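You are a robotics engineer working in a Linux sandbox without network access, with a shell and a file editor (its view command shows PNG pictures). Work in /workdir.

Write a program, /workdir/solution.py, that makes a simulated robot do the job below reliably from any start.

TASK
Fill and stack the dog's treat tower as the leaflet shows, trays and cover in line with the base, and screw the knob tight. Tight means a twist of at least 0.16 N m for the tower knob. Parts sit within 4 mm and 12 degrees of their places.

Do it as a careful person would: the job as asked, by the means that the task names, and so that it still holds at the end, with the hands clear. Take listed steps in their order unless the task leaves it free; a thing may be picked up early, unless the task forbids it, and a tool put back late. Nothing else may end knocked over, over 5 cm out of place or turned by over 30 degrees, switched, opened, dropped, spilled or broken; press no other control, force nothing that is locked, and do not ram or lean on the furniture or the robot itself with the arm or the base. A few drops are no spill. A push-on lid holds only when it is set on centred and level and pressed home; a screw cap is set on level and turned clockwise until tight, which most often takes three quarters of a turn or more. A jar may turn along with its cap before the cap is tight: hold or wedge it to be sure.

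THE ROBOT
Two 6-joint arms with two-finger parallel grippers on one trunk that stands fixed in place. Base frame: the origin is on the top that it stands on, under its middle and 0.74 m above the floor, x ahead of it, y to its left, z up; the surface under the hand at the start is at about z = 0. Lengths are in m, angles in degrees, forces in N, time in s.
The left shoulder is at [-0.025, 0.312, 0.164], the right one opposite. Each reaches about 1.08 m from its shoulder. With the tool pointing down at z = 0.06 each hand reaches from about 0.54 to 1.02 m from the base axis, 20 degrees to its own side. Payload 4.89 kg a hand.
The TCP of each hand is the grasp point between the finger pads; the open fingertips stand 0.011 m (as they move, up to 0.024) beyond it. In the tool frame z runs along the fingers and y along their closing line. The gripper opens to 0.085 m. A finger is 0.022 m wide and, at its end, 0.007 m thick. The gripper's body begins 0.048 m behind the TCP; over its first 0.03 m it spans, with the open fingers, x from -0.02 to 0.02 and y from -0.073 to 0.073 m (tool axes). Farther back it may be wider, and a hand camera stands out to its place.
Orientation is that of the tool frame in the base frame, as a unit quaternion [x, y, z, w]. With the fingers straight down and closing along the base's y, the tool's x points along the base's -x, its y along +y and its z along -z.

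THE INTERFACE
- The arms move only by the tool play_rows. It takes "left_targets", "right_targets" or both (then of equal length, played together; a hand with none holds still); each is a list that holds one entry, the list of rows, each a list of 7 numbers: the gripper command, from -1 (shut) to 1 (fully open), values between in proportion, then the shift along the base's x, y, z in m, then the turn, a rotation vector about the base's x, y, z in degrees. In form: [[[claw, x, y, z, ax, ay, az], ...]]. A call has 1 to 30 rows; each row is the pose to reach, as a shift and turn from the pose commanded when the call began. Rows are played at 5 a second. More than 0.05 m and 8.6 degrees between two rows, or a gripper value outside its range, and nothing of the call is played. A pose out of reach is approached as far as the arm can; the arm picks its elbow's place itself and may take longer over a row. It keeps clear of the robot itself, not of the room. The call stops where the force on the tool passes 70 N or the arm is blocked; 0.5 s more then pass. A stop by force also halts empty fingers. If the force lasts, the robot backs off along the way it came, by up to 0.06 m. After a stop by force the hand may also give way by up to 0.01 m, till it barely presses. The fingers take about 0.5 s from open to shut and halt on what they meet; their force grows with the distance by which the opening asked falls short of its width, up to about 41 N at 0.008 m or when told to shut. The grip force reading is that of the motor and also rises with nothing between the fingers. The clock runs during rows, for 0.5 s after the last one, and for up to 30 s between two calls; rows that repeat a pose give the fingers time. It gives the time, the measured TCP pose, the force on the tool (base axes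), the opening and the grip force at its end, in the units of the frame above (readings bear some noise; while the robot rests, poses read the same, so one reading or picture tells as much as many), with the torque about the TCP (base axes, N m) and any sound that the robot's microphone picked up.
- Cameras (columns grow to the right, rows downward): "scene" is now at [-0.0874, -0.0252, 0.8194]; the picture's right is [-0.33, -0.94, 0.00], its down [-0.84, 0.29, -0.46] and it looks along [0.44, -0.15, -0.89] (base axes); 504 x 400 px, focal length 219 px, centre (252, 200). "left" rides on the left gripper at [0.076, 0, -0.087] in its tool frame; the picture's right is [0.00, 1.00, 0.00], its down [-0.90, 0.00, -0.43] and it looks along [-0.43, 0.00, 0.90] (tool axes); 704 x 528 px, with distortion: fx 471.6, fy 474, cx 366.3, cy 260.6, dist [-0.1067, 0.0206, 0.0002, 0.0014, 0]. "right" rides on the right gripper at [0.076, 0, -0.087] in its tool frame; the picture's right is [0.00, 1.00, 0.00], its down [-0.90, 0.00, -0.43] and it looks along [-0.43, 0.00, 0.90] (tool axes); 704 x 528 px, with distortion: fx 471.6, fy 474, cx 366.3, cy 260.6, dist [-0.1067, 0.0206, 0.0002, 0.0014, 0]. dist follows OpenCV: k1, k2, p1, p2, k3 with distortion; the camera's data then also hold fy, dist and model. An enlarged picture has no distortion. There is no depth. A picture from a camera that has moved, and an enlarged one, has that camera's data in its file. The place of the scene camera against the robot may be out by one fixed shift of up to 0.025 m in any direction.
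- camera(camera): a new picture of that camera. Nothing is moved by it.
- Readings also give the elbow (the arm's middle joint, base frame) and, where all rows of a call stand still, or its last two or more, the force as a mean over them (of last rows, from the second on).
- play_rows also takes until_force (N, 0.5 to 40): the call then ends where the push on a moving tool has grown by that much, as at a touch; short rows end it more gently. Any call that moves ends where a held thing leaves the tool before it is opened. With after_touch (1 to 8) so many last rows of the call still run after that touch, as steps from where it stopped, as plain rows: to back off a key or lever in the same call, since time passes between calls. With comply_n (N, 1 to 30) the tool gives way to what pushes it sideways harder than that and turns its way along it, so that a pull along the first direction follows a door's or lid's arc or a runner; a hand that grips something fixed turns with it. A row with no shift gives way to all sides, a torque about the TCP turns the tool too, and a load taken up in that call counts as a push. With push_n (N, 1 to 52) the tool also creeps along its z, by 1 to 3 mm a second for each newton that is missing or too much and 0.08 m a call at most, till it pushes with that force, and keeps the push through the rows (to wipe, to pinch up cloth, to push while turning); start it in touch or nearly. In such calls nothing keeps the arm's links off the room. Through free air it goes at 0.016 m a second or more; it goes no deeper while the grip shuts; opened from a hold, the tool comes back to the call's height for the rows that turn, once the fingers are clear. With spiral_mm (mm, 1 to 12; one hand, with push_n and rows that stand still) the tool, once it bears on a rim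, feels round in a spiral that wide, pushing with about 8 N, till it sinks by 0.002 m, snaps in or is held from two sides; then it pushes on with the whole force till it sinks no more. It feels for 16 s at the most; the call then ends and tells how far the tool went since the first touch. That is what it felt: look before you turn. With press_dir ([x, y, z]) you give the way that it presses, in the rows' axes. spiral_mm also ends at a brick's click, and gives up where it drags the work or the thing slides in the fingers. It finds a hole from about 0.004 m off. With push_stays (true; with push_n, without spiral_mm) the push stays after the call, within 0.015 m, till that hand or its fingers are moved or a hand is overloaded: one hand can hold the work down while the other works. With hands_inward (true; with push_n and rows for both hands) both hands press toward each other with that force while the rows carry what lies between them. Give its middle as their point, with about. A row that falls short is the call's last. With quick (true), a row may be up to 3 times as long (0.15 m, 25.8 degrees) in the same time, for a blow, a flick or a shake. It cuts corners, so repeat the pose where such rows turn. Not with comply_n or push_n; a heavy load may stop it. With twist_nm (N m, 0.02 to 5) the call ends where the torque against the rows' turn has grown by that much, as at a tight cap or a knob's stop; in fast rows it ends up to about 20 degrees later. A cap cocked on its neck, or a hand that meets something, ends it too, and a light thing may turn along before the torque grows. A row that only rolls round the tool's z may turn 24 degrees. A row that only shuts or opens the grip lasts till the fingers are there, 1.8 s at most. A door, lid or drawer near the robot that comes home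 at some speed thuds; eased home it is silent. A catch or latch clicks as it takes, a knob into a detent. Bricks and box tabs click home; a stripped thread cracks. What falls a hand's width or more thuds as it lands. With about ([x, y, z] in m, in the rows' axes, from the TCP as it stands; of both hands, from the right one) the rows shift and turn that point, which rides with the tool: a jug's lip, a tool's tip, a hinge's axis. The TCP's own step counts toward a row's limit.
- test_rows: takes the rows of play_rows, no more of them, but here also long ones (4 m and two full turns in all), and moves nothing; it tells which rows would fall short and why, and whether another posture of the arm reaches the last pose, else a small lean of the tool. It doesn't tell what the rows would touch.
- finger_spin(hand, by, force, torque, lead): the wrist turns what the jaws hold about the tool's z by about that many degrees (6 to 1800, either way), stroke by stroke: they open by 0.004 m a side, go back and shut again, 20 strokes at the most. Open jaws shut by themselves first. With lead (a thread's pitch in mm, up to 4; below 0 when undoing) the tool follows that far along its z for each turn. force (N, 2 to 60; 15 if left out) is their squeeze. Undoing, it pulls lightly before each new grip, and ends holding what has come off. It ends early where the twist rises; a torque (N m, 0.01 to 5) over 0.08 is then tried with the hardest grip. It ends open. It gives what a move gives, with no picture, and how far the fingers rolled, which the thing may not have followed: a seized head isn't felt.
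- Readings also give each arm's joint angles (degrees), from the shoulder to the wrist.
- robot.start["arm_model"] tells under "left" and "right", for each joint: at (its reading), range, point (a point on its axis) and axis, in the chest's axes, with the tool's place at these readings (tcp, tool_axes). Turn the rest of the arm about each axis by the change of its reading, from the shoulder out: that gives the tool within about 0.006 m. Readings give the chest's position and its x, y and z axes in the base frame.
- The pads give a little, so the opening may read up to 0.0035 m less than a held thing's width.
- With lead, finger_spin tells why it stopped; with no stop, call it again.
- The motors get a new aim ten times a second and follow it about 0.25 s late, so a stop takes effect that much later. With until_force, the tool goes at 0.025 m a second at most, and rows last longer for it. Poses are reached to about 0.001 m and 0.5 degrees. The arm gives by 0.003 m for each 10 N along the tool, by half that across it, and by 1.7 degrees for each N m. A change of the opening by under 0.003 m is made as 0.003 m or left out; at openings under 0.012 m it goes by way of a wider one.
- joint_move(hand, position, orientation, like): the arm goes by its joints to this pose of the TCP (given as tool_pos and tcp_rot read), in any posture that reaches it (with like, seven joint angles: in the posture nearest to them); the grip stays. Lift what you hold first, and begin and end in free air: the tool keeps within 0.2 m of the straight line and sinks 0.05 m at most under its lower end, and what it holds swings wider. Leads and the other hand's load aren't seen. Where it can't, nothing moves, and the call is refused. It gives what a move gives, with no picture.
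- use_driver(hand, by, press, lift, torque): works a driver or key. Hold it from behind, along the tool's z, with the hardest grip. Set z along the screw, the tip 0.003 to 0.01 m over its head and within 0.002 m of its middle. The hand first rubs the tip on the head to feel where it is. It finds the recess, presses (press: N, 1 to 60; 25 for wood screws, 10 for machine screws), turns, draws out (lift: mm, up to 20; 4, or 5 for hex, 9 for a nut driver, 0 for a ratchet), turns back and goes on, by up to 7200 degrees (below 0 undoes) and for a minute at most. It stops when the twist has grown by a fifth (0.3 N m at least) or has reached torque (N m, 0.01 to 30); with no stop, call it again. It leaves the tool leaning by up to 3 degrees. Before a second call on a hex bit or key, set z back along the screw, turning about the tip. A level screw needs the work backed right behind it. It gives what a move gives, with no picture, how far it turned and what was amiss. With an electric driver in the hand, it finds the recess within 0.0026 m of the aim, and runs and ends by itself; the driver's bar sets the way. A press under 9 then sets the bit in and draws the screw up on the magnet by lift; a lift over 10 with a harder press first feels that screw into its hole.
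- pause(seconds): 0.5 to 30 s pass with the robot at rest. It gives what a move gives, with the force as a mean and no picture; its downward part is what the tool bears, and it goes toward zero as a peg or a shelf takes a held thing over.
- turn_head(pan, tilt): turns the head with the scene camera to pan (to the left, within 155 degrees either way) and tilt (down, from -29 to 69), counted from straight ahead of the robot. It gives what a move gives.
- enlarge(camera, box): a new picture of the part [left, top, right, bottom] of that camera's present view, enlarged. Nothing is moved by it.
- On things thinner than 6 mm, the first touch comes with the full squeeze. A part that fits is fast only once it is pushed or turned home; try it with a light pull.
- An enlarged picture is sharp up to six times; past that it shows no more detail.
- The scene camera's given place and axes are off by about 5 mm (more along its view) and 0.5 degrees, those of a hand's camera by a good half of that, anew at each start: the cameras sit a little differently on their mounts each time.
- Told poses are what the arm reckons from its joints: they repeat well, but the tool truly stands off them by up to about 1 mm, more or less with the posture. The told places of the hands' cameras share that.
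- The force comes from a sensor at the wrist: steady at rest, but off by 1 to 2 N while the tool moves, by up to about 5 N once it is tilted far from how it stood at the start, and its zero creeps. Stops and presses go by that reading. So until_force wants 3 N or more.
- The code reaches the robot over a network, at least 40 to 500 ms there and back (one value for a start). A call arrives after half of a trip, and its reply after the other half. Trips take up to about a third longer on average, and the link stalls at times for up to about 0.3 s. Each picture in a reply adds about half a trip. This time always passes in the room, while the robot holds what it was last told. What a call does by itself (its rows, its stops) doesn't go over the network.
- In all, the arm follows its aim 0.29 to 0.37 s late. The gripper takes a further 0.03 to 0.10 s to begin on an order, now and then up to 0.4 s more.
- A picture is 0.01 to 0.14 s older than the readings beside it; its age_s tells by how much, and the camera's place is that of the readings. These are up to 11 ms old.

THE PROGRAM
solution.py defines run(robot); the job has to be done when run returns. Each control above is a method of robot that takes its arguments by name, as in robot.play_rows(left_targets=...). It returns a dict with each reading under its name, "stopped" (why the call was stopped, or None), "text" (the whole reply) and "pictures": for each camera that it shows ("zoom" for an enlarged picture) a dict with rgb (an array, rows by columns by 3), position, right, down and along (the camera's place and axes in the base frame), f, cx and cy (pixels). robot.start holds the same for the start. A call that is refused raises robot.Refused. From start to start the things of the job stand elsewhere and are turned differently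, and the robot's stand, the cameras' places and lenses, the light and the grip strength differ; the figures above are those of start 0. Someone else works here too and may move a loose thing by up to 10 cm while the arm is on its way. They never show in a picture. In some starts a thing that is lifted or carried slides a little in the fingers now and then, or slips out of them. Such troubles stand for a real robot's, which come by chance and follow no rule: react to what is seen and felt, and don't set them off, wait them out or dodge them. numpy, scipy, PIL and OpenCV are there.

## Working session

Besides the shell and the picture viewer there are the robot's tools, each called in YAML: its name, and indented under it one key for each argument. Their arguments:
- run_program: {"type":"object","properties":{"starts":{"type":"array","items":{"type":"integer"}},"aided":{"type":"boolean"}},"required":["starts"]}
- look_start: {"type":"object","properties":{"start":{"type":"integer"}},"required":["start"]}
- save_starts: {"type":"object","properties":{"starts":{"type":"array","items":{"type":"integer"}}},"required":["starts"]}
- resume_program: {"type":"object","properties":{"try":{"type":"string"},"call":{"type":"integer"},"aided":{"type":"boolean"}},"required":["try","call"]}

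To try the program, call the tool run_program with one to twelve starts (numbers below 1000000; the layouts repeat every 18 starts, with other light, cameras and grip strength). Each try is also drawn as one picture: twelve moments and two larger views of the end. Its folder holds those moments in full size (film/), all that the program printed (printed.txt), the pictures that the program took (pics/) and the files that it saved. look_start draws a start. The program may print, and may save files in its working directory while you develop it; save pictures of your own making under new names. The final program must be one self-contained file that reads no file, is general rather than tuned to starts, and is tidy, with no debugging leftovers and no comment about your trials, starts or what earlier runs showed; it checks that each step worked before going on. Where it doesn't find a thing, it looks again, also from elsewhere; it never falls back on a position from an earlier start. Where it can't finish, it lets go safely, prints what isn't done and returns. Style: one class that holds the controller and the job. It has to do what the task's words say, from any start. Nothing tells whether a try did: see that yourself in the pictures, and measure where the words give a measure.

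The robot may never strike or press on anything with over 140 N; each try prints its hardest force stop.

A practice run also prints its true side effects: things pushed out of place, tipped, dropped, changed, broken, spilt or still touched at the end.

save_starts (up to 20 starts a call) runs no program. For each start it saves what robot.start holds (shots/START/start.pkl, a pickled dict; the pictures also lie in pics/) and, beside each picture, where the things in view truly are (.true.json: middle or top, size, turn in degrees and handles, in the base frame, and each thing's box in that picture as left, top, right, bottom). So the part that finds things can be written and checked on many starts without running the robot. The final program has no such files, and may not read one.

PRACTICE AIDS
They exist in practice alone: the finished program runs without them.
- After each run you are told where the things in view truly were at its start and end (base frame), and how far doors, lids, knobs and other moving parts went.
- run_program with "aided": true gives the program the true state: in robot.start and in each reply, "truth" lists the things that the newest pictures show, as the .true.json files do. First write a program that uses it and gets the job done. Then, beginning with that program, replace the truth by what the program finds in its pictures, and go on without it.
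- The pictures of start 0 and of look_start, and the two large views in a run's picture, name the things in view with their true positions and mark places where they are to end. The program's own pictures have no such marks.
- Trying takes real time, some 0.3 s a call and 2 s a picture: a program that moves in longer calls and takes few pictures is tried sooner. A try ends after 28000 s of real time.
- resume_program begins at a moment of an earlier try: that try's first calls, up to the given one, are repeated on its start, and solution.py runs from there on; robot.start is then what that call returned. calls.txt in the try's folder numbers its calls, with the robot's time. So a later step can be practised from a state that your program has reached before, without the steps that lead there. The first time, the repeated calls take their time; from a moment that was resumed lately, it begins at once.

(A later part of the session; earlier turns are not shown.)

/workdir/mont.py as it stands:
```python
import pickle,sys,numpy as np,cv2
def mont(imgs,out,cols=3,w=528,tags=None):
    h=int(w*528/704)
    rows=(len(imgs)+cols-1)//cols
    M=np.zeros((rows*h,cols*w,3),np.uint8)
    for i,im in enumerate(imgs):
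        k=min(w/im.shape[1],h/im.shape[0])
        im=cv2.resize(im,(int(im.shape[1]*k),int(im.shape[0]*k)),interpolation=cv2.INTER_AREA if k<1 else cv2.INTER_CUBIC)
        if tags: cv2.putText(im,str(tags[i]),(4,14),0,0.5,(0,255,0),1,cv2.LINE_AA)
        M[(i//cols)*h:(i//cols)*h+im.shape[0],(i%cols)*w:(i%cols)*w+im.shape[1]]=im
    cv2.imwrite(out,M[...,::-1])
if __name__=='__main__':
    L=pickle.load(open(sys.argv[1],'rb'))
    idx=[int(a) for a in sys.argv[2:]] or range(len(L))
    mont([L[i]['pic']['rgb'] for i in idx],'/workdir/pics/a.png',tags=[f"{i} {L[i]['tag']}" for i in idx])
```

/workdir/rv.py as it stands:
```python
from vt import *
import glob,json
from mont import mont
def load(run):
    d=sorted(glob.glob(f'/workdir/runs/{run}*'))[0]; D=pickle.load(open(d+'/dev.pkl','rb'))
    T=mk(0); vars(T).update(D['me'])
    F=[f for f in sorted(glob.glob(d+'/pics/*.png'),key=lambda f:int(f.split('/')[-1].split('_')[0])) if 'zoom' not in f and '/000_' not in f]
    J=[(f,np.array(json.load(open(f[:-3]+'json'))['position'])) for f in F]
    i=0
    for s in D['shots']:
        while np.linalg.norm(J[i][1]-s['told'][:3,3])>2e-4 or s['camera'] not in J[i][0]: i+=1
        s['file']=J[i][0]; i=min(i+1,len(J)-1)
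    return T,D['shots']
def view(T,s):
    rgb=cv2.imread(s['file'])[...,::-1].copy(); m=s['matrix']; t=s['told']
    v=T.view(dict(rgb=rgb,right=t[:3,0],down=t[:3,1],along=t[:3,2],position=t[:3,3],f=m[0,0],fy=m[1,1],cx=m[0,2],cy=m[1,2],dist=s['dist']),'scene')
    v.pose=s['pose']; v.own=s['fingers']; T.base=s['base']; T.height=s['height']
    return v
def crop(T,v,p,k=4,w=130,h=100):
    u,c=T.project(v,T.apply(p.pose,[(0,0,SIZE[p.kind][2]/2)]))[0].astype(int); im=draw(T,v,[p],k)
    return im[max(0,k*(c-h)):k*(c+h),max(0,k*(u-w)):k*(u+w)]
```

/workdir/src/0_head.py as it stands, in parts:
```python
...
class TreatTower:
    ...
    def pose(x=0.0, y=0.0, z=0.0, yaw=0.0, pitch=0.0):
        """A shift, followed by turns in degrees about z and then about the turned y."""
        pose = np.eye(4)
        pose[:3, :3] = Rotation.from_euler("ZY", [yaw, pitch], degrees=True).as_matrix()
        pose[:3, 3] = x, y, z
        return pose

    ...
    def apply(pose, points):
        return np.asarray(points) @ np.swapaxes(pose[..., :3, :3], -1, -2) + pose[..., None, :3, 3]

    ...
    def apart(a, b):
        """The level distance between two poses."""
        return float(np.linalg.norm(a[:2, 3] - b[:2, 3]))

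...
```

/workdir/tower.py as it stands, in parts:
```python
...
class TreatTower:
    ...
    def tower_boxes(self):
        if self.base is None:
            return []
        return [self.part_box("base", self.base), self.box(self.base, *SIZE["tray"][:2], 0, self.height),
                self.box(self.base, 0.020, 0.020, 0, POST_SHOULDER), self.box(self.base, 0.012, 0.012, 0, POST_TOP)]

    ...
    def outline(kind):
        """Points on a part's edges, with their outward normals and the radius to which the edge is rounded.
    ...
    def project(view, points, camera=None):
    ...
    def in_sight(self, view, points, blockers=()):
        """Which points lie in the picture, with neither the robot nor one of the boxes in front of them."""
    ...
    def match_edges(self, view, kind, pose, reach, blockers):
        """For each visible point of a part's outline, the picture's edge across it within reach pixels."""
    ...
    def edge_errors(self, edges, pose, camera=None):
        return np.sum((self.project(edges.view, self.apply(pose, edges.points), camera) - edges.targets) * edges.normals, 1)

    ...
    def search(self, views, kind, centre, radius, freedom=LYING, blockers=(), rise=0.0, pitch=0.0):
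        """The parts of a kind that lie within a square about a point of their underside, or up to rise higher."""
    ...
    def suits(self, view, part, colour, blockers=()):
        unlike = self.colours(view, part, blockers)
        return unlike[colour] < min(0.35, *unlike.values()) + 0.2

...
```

```bash
cd /workdir && cat sh1.py vt.py | head -60; grep -n "" runs/030_start1008/log.txt | sed -n '/^[0-9]*:5[0-9][0-9] /p' | cut -c1-190 | head -50
```

```text
import sys
from rv import *
run=sys.argv[1]; T,S=load(run); ims=[];lab=[]
for n in map(int,sys.argv[2:]):
    s=[s for s in S if s['n']==n][0]; v=view(T,s)
    ps=[SimpleNamespace(kind='base',pose=s['base'])] if s['base'] is not None else []
    im=v.rgb.copy()
    if s['held']:
        h=s['held']; ps.append(SimpleNamespace(kind=h['kind'],pose=s['tool']@h['pose']))
        if s['truth']:
            c=ps[-1].pose[:3,3]; ts=[t for t in s['truth'] if h['kind'] in t['name']]
            if ts: t=min(ts,key=lambda t:np.linalg.norm(c-t['centre'])); print(n,t['name'],t['centre'],t['yaw'],'tilt',t['tilt'],t['foot_top_z'])
    for p in ps:
        P=T.apply(p.pose,T.outlines[p.kind].points[T.outlines[p.kind].facing<=0]); 
        for u in T.project(v,P)[T.in_sight(v,P)]: cv2.circle(im,tuple(int(round(x)) for x in u),1,(0,255,0),-1)
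    ims.append(im); lab.append(str(n))
cols=2 if len(ims)<=4 else 3
mont(ims,'/workdir/pics/a.png',cols,1400//cols,lab)
import pickle,numpy as np,time,sys
from types import SimpleNamespace
from tower import *
def mk(s=0): return TreatTower(SimpleNamespace(start=pickle.load(open(f'/workdir/shots/{s}/start.pkl','rb'))))
def kind_of(n):
    for k in SIZE:
        if k in n: return k
def settool(T,h,tool,w=0.085):
    T.state=dict(T.state); T.state[h+'_tool_pos']=tool[:3,3]; T.state[h+'_tcp_rot']=Rotation.from_matrix(tool[:3,:3]).as_quat(); T.state[h+'_width']=w
def draw(T,v,parts,k=1):
    im=cv2.resize(v.rgb,None,fx=k,fy=k,interpolation=cv2.INTER_CUBIC)
    for p in parts:
        uv=T.project(v,T.apply(p.pose,p.edges.points)); e=np.abs(T.edge_errors(v,p.edges,p.pose))
        for (a,b),x,w in zip(uv,e,p.edges.weights): cv2.circle(im,(int(((a+.5)*k-.5)*16),int(((b+.5)*k-.5)*16)),10,(0,255,0) if x<1.2 and w>0.1 else (255,0,255),-1,cv2.LINE_AA,4)
    return im
264:500 1169s c544 hold 0.85 3 2.80 [ 0.1 -0.5  0.2] [ 0.  -0.1  0.1] | err [0.2 0.2 0.8] -0.3
265:501 1174s c544 lower  [0.3 0.4 0.1] [-0.2, -0.4, -1.3]
266:502 1178s c544 lower stopped in row 19  [-0.  -0.5  6.4] [-0.3, -0.9, 0.4]
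267:505 1182s c545 placed tray [-0.2  0.4  0. ] -0.12 | err [-0.2  0.6 -0.5] 0.4
268:505 1182s c545 SNAP brown treat
269:505 1182s c547 plan brown treat ('left', -0.014, 0.0, 0.02, 0.016, 0.0) [ 100.6 -158.1   97. ]
270:508 1193s c547 seen [ 0.8 -0.3 -0. ] -0.52 | err [ 1.   0.8 -0. ] -0.7
271:510 1195s c547 seen [ 0.1  0.  -0. ] 0.78 | err [ 1.1  0.8 -0. ] 0.1
272:511 1198s c547 lower  [ 0.   0.2 -0.4] [-0.1, -0.9, -0.5]
273:512 1198s c548 seen [ 0.1 -0.1 -0. ] -0.04 | err [ 1.2  0.8 -0. ] 0.0
274:513 1200s c548 grip 22.80 44.00
275:515 1202s c548 hold 0.84 3 1.90 [ 1.1  0.4 -0.6] [ 0.  -1.1 -0.5] | err [ 0.4  0.4 -0.8] 0.3
276:517 1209s c548 base [ 0.2 -0.2  0. ] 0.46 | err [ 0.5  0.4 -0.5] -0.0
277:520 1213s c549 hold 0.74 3 2.00 [ 0.8 -0.2  0. ] [ 0.  -0.8 -0.6] | err [ 1.   1.  -0.5] 0.4
278:520 1213s c549 placed tray [-0.1  0.7  0. ] -0.51 | err [-0.   0.9 -0.5] 0.5
279:522 1218s c549 lower  [ 0.5 -0.6  0.1] [-0.1, -0.8, -0.5]
280:525 1221s c549 placed treat [-0.1  0.4 -0. ] -1.43 | err [ 0.9 -0.2 -0. ] 0.5
281:525 1221s c549 SNAP brown treat
282:525 1221s c550 plan brown treat ('left', -0.014, 0.0, 0.02, 0.016, 0.0) [193.8 -88.7  97. ]
283:527 1229s c550 seen [0.  0.4 0. ] 0.71 | err [-0.4 -0.2  0. ] 0.1
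284:529 1232s c551 seen [0.4 0.1 0. ] -0.18 | err [-0.4 -0.7  0. ] -0.1
285:530 1235s c551 lower  [-0.7 -0.4 -0.1] [-0.3, -0.9, -0.2]
286:531 1235s c551 seen [-0.2  0.1  0. ] 0.22 | err [-0.2 -0.5  0. ] 0.2
287:532 1237s c551 grip 22.80 43.20
288:534 1239s c551 hold 0.78 3 5.50 [-0.1 -1.1 -0.1] [ 0.  3. -3.] | err [ 0.5 -0.6  0.6] 1.0
289:536 1244s c552 base [-0.4  0.3  0. ] -0.24 | err [-0.   0.4 -0.5] -0.3
290:539 1249s c554 TROUBLE the brown treat has slipped 22.40 [204.6 -81.4 158.9]
291:543 1263s c554 lower  [ 0.6 -0.2  2.2] [0.0, -0.1, 2.4]
292:563 1276s c604   loose cover orange 0.99 1.00 True | err [0.  0.7 0. ] -0.4
293:563 1276s c604   loose washer white 0.96 1.00 True | err [-0.5 -0.2  0. ] -0.3
294:563 1276s c604   loose knob red 0.87 1.00 True | err [-0.5  0.8  0. ] -0.3
295:563 1276s c604   loose treat brown 0.85 1.00 True | err [-0.5 -0.3  0. ] 0.7
296:565 1316s c604 TROUBLE the tower is not where it was seen 85.30 [101.1 -58.9 212.8]
297:585 1326s c655   loose cover orange 0.99 1.00 True | err [0.  0.7 0. ] -0.4
298:585 1326s c655   loose washer white 0.96 1.00 True | err [-0.5 -0.2  0. ] -0.3
299:585 1326s c655   loose knob red 0.85 1.00 True | err [-0.5  0.8  0. ] -0.2
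300:585 1326s c655   loose treat brown 0.84 1.00 True | err [-0.4 -0.2 -0. ] 0.4
301:587 1366s c655 TROUBLE the tower is not where it was seen 85.30 [100.3 -58.3 212.5]
```

```bash
cd /workdir && python3 sh1.py 030_start1008 534 539 565 536
```

```text
534 brown bone treat [0.5, -0.288, 0.052] 62.0 tilt 3 [0.043, 0.062]
539 brown bone treat [0.192, -0.088, 0.136] 29.0 tilt 3 [0.127, 0.145]
536 brown bone treat [0.243, -0.237, 0.186] 30.0 tilt 3 [0.176, 0.195]
```

View /workdir/pics/a.png

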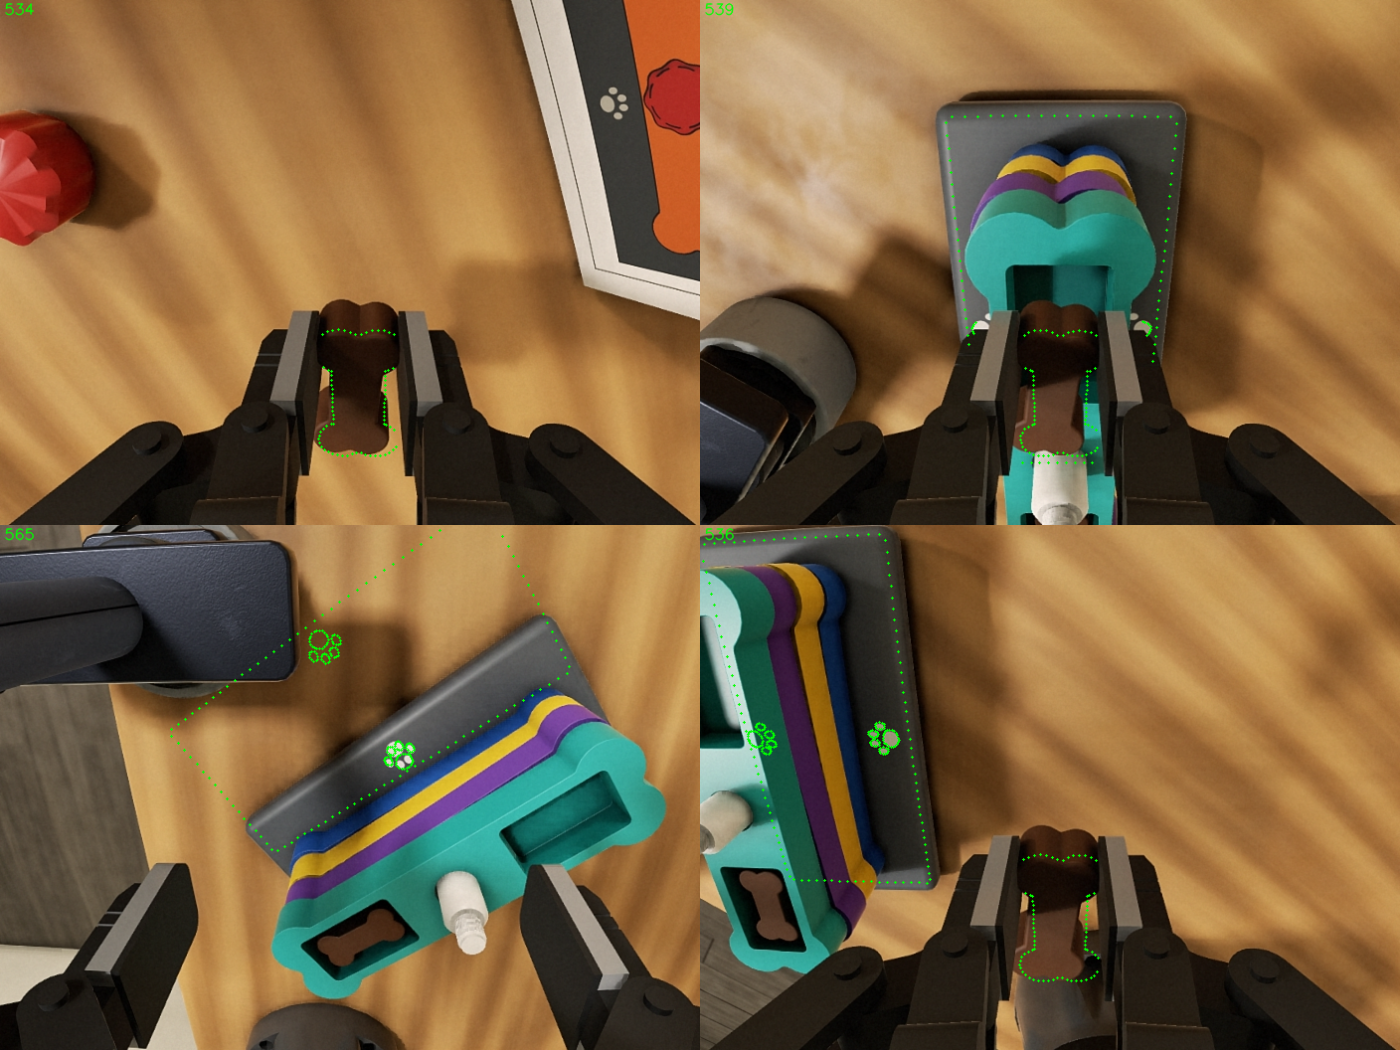

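```bash
cd /workdir && grep -E "^7[01][0-9] " runs/030_start1015/log.txt | cut -c1-170; grep -E "^3[0-9][0-9] " runs/030_start1010/log.txt | grep -v loose| cut -c1-170; python3 - <<'EOF'
from rv import *
ims=[]
for run,ns in (('030_start1015',(717,)),('030_start1010',(317,329,400))):
    T,S=load(run)
    for n in ns:
        s=min(S,key=lambda s:abs(s['n']-n)); v=view(T,s); im=v.rgb.copy()
        if s['held']:
            h=s['held']; P=T.apply(s['tool']@h['pose'],T.outlines[h['kind']].points[T.outlines[h['kind']].facing<=0])
            for u in T.project(v,P)[T.in_sight(v,P)]: cv2.circle(im,tuple(int(round(x)) for x in u),1,(0,255,0),-1)
            print(s['n'],[(t['centre'],t['yaw'],t['tilt']) for t in s['truth'] if h['kind'] in t['name']][-1:])
        ims.append(im)
mont(ims,'pics/a.png',2,700,list('abcd'))
EOF
```

```text
702 1570s c786 round knob 0.69 False 1 False [520.4 135.1  -0.9] 1.14 | err [-1.4  0.2 -0.9] -0.4
702 1570s c786 plan red knob ('left', 0.0, 0.0, 0.02, 0.016, 0.0) [332.6 122.7 138. ]
705 1582s c786 seen [ 0.8 -0.6  0. ] 0.31 | err [-1.4 -0.1  0. ] -0.1
707 1584s c787 seen [-0.1  0.2 -0. ] -0.27 | err [-1.6  0.  -0. ] -0.3
708 1587s c787 lower  [-0.3 -0.4  0.6] [0.6, -0.1, 1.1]
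709 1587s c787 seen [-0.1  0.2 -0. ] 0.03 | err [-1.7  0.2 -0. ] -0.3
710 1589s c787 grip 41.70 26.00
712 1591s c787 hold 0.68 3 2.60 [-0.5  0.5  0.2] [-0.1  1.2 -0.8] | err [-2.5  0.1  1.2] -0.9
714 1595s c787 base [-0.2  0.3  0. ] -0.33 | err [-0.7  0.5 -0.5] -0.1
717 1599s c789 TROUBLE the red knob has slipped 41.30 [331.8 122.  190. ]
307 632s c230 base [-0. -0.  0.] -0.02 | err [-0.7  0.9 -0.5] -0.1
314 650s c244 plan teal tray ('left', -0.054, 0.0, 0.005, 0.016, 0.0) [321.3 -60.1  93. ]
317 672s c245 seen [ 1.2 -1.  -0. ] 0.56 | err [-1.3  0.7 -0.5] 0.4
319 675s c245 seen [-0.6  0.  -0. ] 0.04 | err [-1.4  0.1 -0.5] 0.4
320 678s c245 lower  [-0.3 -0.1  0.1] [0.7, 0.5, -0.3]
321 678s c246 seen [ 0.2 -0.1 -0. ] -0.03 | err [-1.2  0.4 -0.6] 0.4
322 680s c246 grip 45.40 31.70
324 682s c248 hold 0.55 7 3.50 [ 0.3  0.2 -1.8] [ 0.   1.  -0.5] | err [-1.4 -0.3 -1.2] 0.2
326 691s c249 base [-0.  0.  0.] 0.07 | err [-0.7  0.8 -0.5] 0.0
329 695s c251 TROUBLE the teal tray has slipped 45.40 [ 319.2 -114.   189. ]
333 708s c251 lower stopped in row 18  [ 0.4 -0.1  3.3] [-0.1, -0.6, 1.6]
355 760s c302 base [-0.2 -0.1  0. ] -0.05 | err [-0.6  0.6 -0.5] -0.0
362 779s c316 plan teal tray ('right', -0.054, 0.0, 0.004, 0.016, 0.0) [321.4 -60.4  93. ]
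367 810s c317 seen [-0.4 -1.9  0. ] 0.40 | err [-0.5 -1.4 -0.5] -0.1
369 812s c317 seen [-0.9 -0.  -0. ] 0.04 | err [-0.6 -2.3 -0.5] -0.1
370 816s c317 lower  [ 0.8 -0.3  0. ] [-0.5, 0.0, 0.7]
371 816s c317 seen [ 0.4  0.2 -0. ] -0.03 | err [-0.8 -2.  -0.6] -0.1
372 818s c317 grip 45.40 31.70
374 820s c320 hold 0.49 7 2.70 [ 0.9  0.3 -1.3] [ 0.   0.4 -0.2] | err [ 0.2 -1.6 -1. ] -0.3
376 828s c321 base [-2.  -0.8  0. ] 0.10 | err [ 0.1 -1.4 -0.5] 0.1
379 833s c323 hold 0.50 7 3.90 [ 1.5  0.4 -0.8] [-0.  -0.1 -0.2] | err [-0.4 -0.9 -0.5] 0.0
380 839s c323 lower stopped in row 14  [-0.6 -0.5  5.6] [-0.2, -0.2, -0.3]
382 843s c323 lower  [0.3 0.1 0.1] [-0.4, 0.1, -0.2]
383 847s c323 lower stopped in row 18  [0.6 0.1 6.7] [0.4, -0.1, 1.0]
386 851s c323 placed tray [ 0.7 -0.  -0. ] 0.03 | err [-0.8 -0.8 -0.5] 0.1
386 851s c323 SNAP brown treat
386 851s c326 plan brown treat ('right', -0.014, 0.0, 0.02, 0.016, 0.0) [ 320.2 -120.4   97. ]
388 856s c326 seen [ 0.7 -2.1  0. ] 0.20 | err [-0.1 -0.4  0. ] -0.4
390 859s c326 seen [ 0.6 -0.1 -0. ] 0.56 | err [ 0.4  0.  -0. ] 0.1
391 862s c326 lower  [-0.3 -0.6 -0.2] [0.1, 0.0, 1.1]
392 862s c326 seen [-0.3  0.2 -0. ] 0.00 | err [ 0.1 -0.1 -0. ] 0.1
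393 864s c326 grip 22.70 31.60
395 866s c327 hold 0.84 3 1.90 [ 1.1 -0.  -0.3] [-0.  -0.7 -0.2] | err [0.3 0.1 0.1] 0.0
397 872s c327 base [-0.6  0.5  0. ] -0.80 | err [-0.4 -2.  -0.5] -0.7
717 [([0.334, 0.122, 0.175], -100.0, 0)]
329 [([0.322, -0.06, 0.17], -92.0, 178)]
400 [([0.396, -0.534, 0.008], 62.0, 0)]
```

View /workdir/pics/a.png

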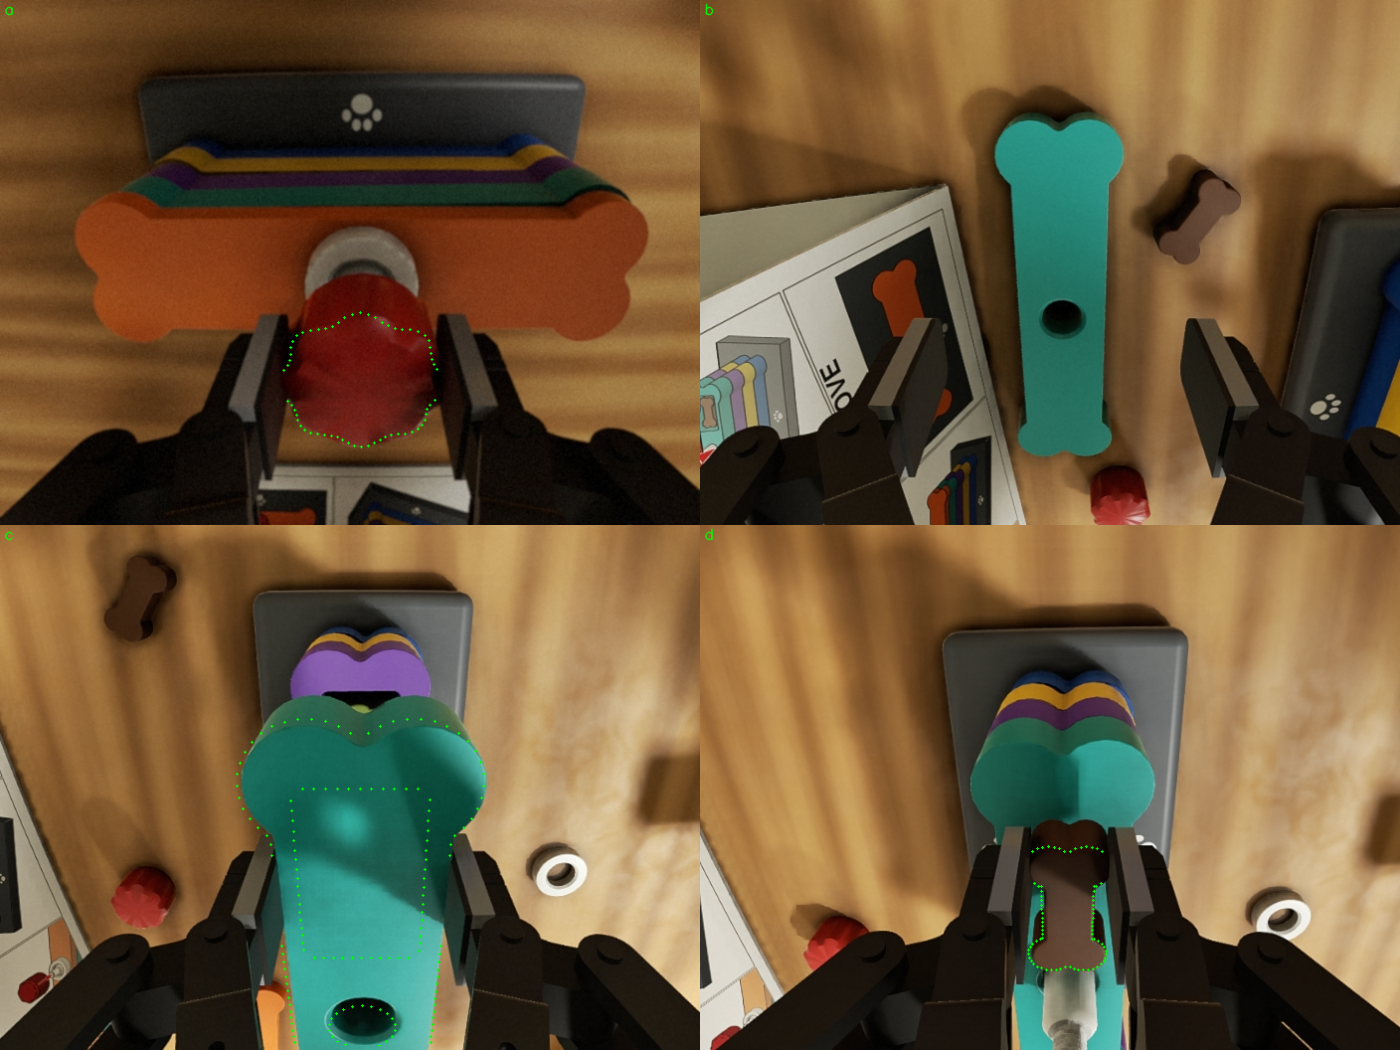

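```bash
cd /workdir && grep -E "^2[0-4][0-9] " runs/030_start36/log.txt | grep -v loose | cut -c1-170; grep -E "^ ?22[0-8]" runs/030_start36/calls.txt | cut -c1-260; python3 - <<'EOF'
import glob,re,collections,numpy as np
S=collections.defaultdict(list)
for f in glob.glob('/workdir/runs/02[5-8]*/log.txt')+glob.glob('/workdir/runs/030*/log.txt'):
    k=None
    for l in open(f):
        w=l.split()
        if len(w)>5 and w[3]=='plan': k=(w[4],w[5])
        if len(w)>5 and w[3]=='hold': S[k].append(float(w[4]))
for k,v in sorted(S.items()): print(k,len(v),np.round(np.percentile(v,[0,2,10,50,90]),2))
EOF
```

```text
204 438s c133 seen [-0.3  7.2 -0. ] -0.66 | err [ 0.5  0.5 -0. ] 0.2
206 440s c133 seen [-0.1 -0.  -0. ] -0.07 | err [ 0.6  0.3 -0. ] 0.1
207 443s c133 lower  [-0.2  0.2  0.1] [0.8, 0.2, -0.2]
208 443s c133 seen [-0.4  0.   0. ] 0.20 | err [ 0.5 -0.  -0. ] 0.3
209 445s c133 grip 22.80 22.90
211 447s c134 hold 0.80 3 2.60 [ 0.2 -0.3 -1. ] [ 0.  -1.   0.8] | err [ 0.3  1.5 -0.7] 0.5
214 456s c134 base [-0.   1.9  0. ] -0.12 | err [ 0.4 -0.1 -0.5] 0.4
217 460s c134 hold 0.92 3 2.80 [ 0.1  0.3 -0.8] [ 0.  -1.3  1.1] | err [ 0.5  0.9 -0.3] 0.7
217 460s c135 placed tray [ 0.4 -0.3  0. ] 0.32 | err [-0.1  0.9 -0.5] -0.2
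219 465s c135 lower  [0.2 0.2 0.4] [0.3, 0.1, -0.2]
222 469s c135 placed treat [ 0.2 -0.  -0. ] -0.13 | err [-0.2  0.6 -0. ] 0.3
222 469s c135 SNAP purple tray
222 469s c135 plan purple tray ('right', 0.054, 48.0, 0.006, 0.016, 0.0) [195.4 -78.1  70. ]
224 475s c136 seen [1.8 4.8 0.1] -0.46 | err [-0.2  0.6 -0.4] 0.1
226 477s c136 seen [ 0.3 -0.1  0.1] -0.02 | err [-0.1  0.9 -0.4] 0.1
227 480s c136 lower out of reach [ 0.2 -0.4 21.2] [0.9, -0.5, -0.1]
227 480s c136 TROUBLE the fingers met something at the purple tray 69.50 [ 203.6 -391.    46. ]
249 527s c187 base [ 0.1  0.  -0. ] -0.04 | err [ 0.5 -0.1 -0.5] 0.4
249 527s c189 plan purple tray ('right', 0.0, 32.0, 0.015, 0.016, 90.0) [ 335. -240.    0.]
249 527s c189 TROUBLE 1.0235294117647054 is not a number from -1 to 1 83.60 [195.3 -77.8 213.2]
220 466.4 s play_rows
221 469.1 s play_rows
222 469.2 s camera
223 474.7 s play_rows
224 474.8 s camera
225 477.4 s play_rows
226 477.6 s camera
227 479.6 s play_rows
228 479.7 s camera
('beige', 'treat') 153 [0.65 0.66 0.72 0.8  0.89]
('blue', 'tray') 78 [0.75 0.76 0.86 0.89 0.92]
('brown', 'treat') 103 [0.47 0.6  0.72 0.82 0.9 ]
('green', 'treat') 109 [0.64 0.71 0.75 0.82 0.9 ]
('orange', 'cover') 51 [0.66 0.7  0.76 0.81 0.85]
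('purple', 'tray') 75 [0.35 0.53 0.8  0.88 0.97]
('red', 'knob') 48 [0.6  0.6  0.64 0.71 0.78]
('red', 'treat') 124 [0.61 0.7  0.74 0.83 0.91]
('teal', 'tray') 56 [0.49 0.5  0.78 0.84 0.86]
('white', 'washer') 47 [0.67 0.69 0.79 0.88 0.93]
('yellow', 'tray') 68 [0.74 0.77 0.84 0.88 0.99]
```

```bash
cd /workdir && grep -E "^7[5-9][0-9] " runs/030_start1015/log.txt | grep -E "hold|placed" | cut -c1-150; python3 - <<'EOF'
from rv import *
T,S=load('030_start1015')
ims=[]
for s in S:
    if s['held'] and s['held']['kind']=='knob':
        v=view(T,s); P=s['tool']@s['held']['pose']
        f=T.fit([v],'knob',P,0.003,IN_HAND); e=T.match_edges(v,'knob',f.pose,2.5,())
        print(s['n'],round(f.score,2),round(v.noise,4),np.round(np.percentile(e.weights[e.main],[10,30,50,70]),2))
        im=cv2.resize(v.rgb,None,fx=3,fy=3,interpolation=cv2.INTER_CUBIC)
        uv=T.project(v,T.apply(f.pose,e.points)); er=np.abs(T.edge_errors(e,f.pose))
        for (a,b),x,w in zip(uv,er,e.weights): cv2.circle(im,(int(a*3+1),int(b*3+1)),2,(0,255,0) if x<2 and w>0.3 else (255,255,0) if x<2 and w>0 else (0,100,255),-1)
        ims.append(im[750:1400,750:1400])
mont(ims,'pics/a.png',3,466,[str(i) for i in range(len(ims))])
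EOF
```

```text
759 1694s c831 hold 0.72 3 1.90 [-0.1 -0.4  0.5] [ 0.  -0.6 -0.1] | err [-0.9  0.7  0.2] -0.4
764 1702s c833 hold 0.61 7 1.20 [-0.8 -0.1  0.2] [0.  0.9 0. ] | err [0.2 0.1 0.8] -0.4
769 1751s c833 placed knob [ 0.3 -0.6 10.3] -0.45 | err [0.4 0.4 1.3] -0.8
775 1823s c833 placed knob [0.5 0.  5.1] 5.92 | err [-0.3  0.7  0.1] -0.4
781 1900s c834 placed knob [0.7 0.3 0. ] 16.68 | err [-0.5 -0.2 -1. ] 0.3
671 0.3 0.0126 [0.   0.   0.   0.24]
672 0.41 0.012 [0.   0.   0.28 0.58]
712 0.68 0.0137 [0.   0.52 1.   1.  ]
714 0.67 0.014 [0.   0.28 0.82 1.  ]
717 0.41 0.0164 [0.   0.   0.   0.56]
718 0.46 0.016 [0.   0.   0.25 0.92]
759 0.72 0.013 [0.   0.44 1.   1.  ]
761 0.73 0.0159 [0.  0.4 1.  1. ]
764 0.61 0.0166 [0.   0.23 0.55 1.  ]
```

View /workdir/pics/a.png

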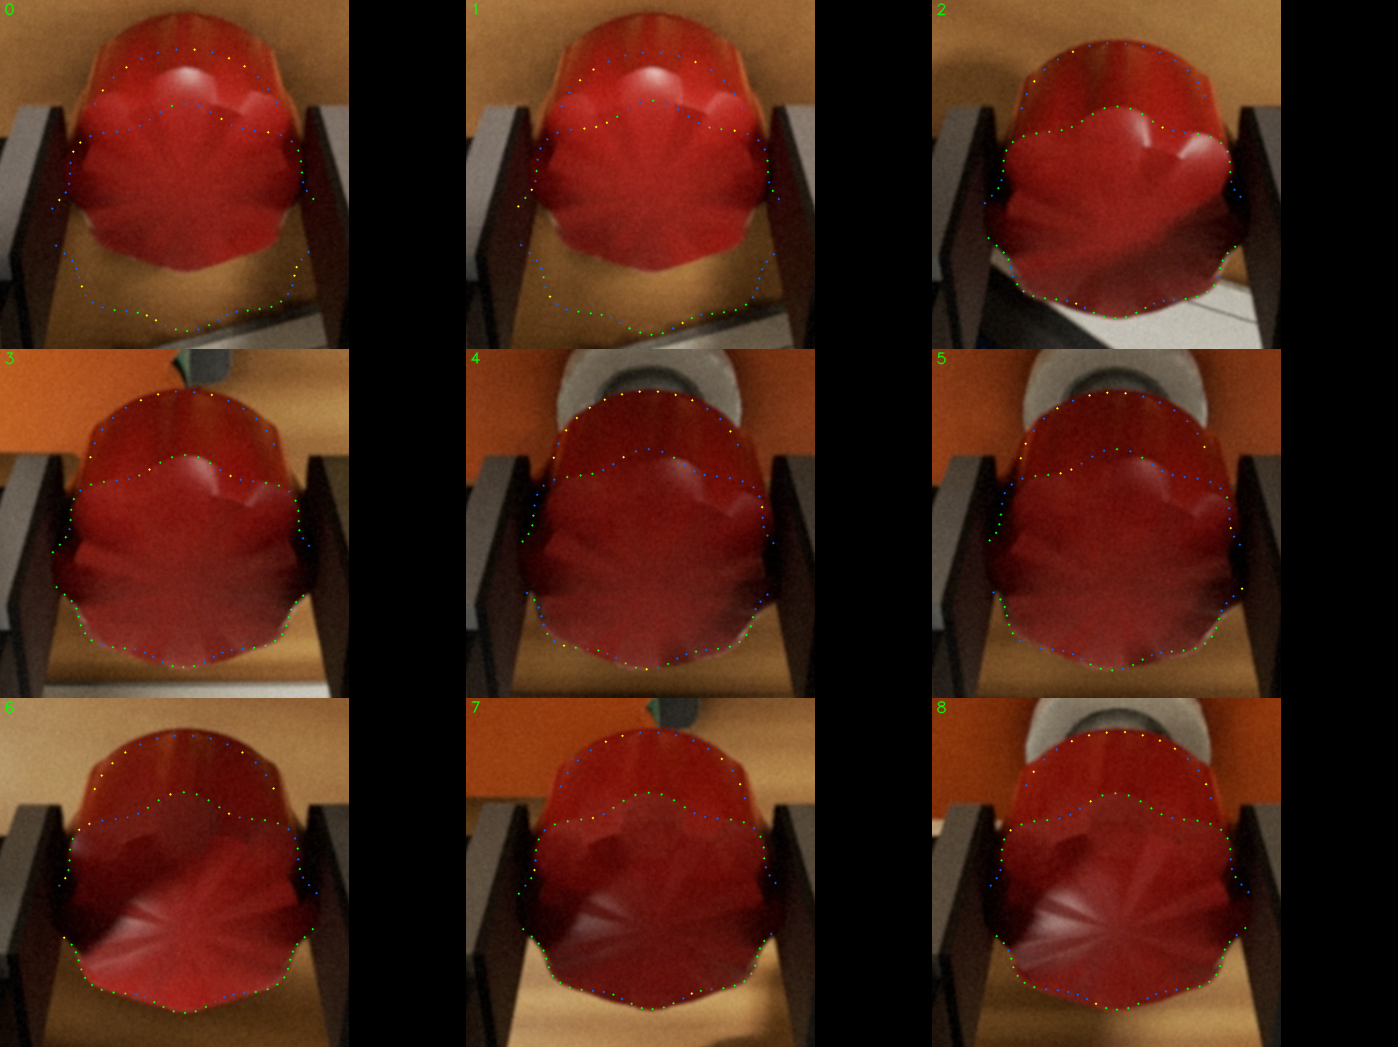

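```bash
cd /workdir && cat > k4.py <<'EOF'
from rv import *
import multiprocessing as mp
cv2.setNumThreads(1)
def sil(T,v,f):
    o=T.outlines[f.kind]; e=T.match_edges(v,f.kind,f.pose,max(1.5,0.0008/(np.linalg.norm(f.pose[:3,3]-v.pose[:3,3])/v.matrix[0,0]))+.5,())
    eye=T.apply(np.linalg.inv(f.pose),v.pose[None,:3,3]); back=np.sum((e.points-eye)[:,:2]*e.points[:,:2],1)>0
    m=(~e.main)|back; w=e.weights/np.where(e.main,1,0.3); fine=max(1.5,0.0008/(np.linalg.norm(f.pose[:3,3]-v.pose[:3,3])/v.matrix[0,0]))
    return ((np.abs(T.edge_errors(e,f.pose))<0.7*fine+.3)*np.minimum(2*w,1))[m].mean()
def job(run):
    T,S=load(run); T.outlines={k:T.outline(k) for k in SYMMETRY}; out=[]
    for s in S:
        if s['camera']=='scene' or s['held'] or s['height']<0.127 or s['base'] is None or T.apart(s['tool'],s['base'])>0.01 or not s['truth']: continue
        on=any('knob' in t['name'] and t['centre'][2]>0.14 for t in s['truth'])
        v=view(T,s); place=s['base']@T.pose(z=0.138)
        fits=[T.fit([v],'knob',place@T.pose(z=z,yaw=yaw),0.003,ON_POST) for z,yaw in product((0,0.004,0.008,0.012),(0,15,30))]
        b=max(filter(None,fits),key=lambda f:f.score); out.append((on,b.score,sil(T,v,b),T.suits(v,b,'red'),run,s['n']))
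    return out
runs=[d.split('/')[-1] for d in glob.glob('/workdir/runs/02[3578]*')+glob.glob('/workdir/runs/030*') if glob.glob(d+'/dev.pkl')]
with mp.Pool(2) as P: R=sum(P.map(job,runs),[])
for on in (1,0):
    a=np.array([r[1:4] for r in R if r[0]==on],float); print(on,len(a)); print(np.round(np.percentile(a,[0,2,10,50,90,98,100],axis=0).T,2))
print(sorted([r for r in R if r[0]],key=lambda r:r[1])[:5])
EOF
python3 k4.py
```

```text
1 193
[[0.06 0.09 0.71 0.77 0.83 0.87 0.93]
 [0.05 0.09 0.66 0.74 0.79 0.82 0.84]
 [1.   1.   1.   1.   1.   1.   1.  ]]
0 45
[[0.07 0.07 0.18 0.27 0.31 0.36 0.52]
 [0.04 0.05 0.06 0.17 0.27 0.4  0.45]
 [0.   0.   0.4  1.   1.   1.   1.  ]]
[(True, np.float64(0.06301217050987323), np.float64(0.083983866265138), np.True_, '023_start4', 806), (True, np.float64(0.06879971596571682), np.float64(0.08715893866395058), np.True_, '023_start4', 807), (True, np.float64(0.08167695676248331), np.float64(0.07371576194036976), np.True_, '023_start4', 622), (True, np.float64(0.08666150261695588), np.float64(0.12123932364732752), np.True_, '023_start4', 714), (True, np.float64(0.08971492040753132), np.float64(0.054109059772649154), np.True_, '023_start4', 530)]
```

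```bash
cd /workdir && cat > k5.py <<'EOF'
from rv import *
import multiprocessing as mp
cv2.setNumThreads(1)
def job(run):
    T,S=load(run); T.outlines={k:T.outline(k) for k in SYMMETRY}; out=[]; L=open(f'runs/{run}/log.txt').read().splitlines()
    N={s['n']:s for s in S}
    for l in L:
        w=l.split()
        if len(w)>5 and w[3]=='placed' and w[4]=='treat' and int(w[0]) in N:
            s=N[int(w[0])]; v=view(T,s); ts=[t for t in s['truth'] if 'treat' in t['name']]
            t=min(ts,key=lambda t:np.linalg.norm(s['tool'][:3,3]-t['centre']))
            P=T.pose(*t['centre'][:2],s['height']-0.019,t['yaw']); B=T.tower_boxes()[2:]
            fs=[T.fit([v],'treat',P@T.pose(x,y),0.003,LYING,B) for x in (0,) for y in (0,)]
            if t['tilt']>5: fs+=T.search([v],'treat',P[:3,3],0.01,LYING,B)+[T.fit([v],'treat',T.base@T.pose(np.sign((np.linalg.inv(T.base)@P)[0,3])*0.058,0,P[2,3]),0.003,LYING,B)]
            out.append(('treat',t['tilt'],max(f.score for f in fs if f),run,s['n']))
        if len(w)>5 and w[3]=='plan': kind=w[5]; first=True
        if len(w)>5 and w[3]=='seen' and kind=='tray' and first and int(w[0]) in N:
            first=False; s=N[int(w[0])]; v=view(T,s); ts=[t for t in s['truth'] if 'tray' in t['name']]
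            t=min(ts,key=lambda t:np.linalg.norm(s['tool'][:2,3]-t['centre'][:2])); 
            if t['centre'][2]>0.02: continue
            f=T.fit([v],'tray',T.pose(*t['centre'][:2],0,t['yaw']))
            if f is None or f.score<0.42: continue
            e=T.match_edges(v,'tray',f.pose,2.5,()); p=(np.abs(e.points[:,1])<0.02)&(np.abs(np.abs(e.points[:,0])-POCKET_X)<0.03)
            out.append(('tray',t['tilt'],e.weights[p].mean(),f.score,p.sum(),run,s['n']))
    return out
runs=[d.split('/')[-1] for d in glob.glob('/workdir/runs/02[78]*')+glob.glob('/workdir/runs/030*') if glob.glob(d+'/dev.pkl')]
with mp.Pool(2) as P: R=sum(P.map(job,runs),[])
for k in ('treat','tray'):
    a=np.array([r[2] for r in R if r[0]==k and r[1]<5]); print(k,len(a),np.round(np.percentile(a,[0,1,2,10,50,90]),2)); print([r for r in R if r[0]==k and r[1]>=5])
    print(sorted([r for r in R if r[0]==k and r[1]<5],key=lambda r:r[2])[:4])
EOF
python3 k5.py | sed 's/np.float64//g; s/np.int64//g'
```

```text
treat 216 [0.79 0.84 0.87 0.92 0.95 0.96]
[('treat', 25, (0.6359145545967638), '030_start1013', 203), ('treat', 180, (0.9555555555555556), '030_start1016', 195), ('treat', 180, (0.9555555555555556), '030_start1016', 484), ('treat', 25, (0.6123155184502103), '030_start1012', 635), ('treat', 180, (0.9555555555555556), '030_start1015', 293), ('treat', 180, (0.9555555555555556), '030_start1011', 641)]
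[('treat', 0, (0.7888888888888889), '028_start60', 142), ('treat', 0, (0.8), '028_start60', 161), ('treat', 0, (0.8379651398602518), '030_start1015', 189), ('treat', 0, (0.860245093335632), '028_start24', 133)]
tray 143 [0.87 0.88 0.89 0.97 1.   1.  ]
[('tray', 180, (0.0018649445514861847), (0.5033112582781457), (116), '030_start1010', 317), ('tray', 180, (0.0), (0.5033112582781457), (116), '030_start1010', 367)]
[('tray', 0, (0.874298857594939), (0.8691479493557478), (58), '028_start36', 254), ('tray', 0, (0.8793103448275862), (0.6685174615656018), (116), '030_start1008', 364), ('tray', 0, (0.880110298282558), (0.8310860030293599), (116), '030_start1015', 191), ('tray', 0, (0.8957270385638517), (0.8226950354609929), (116), '030_start1007', 187)]
```

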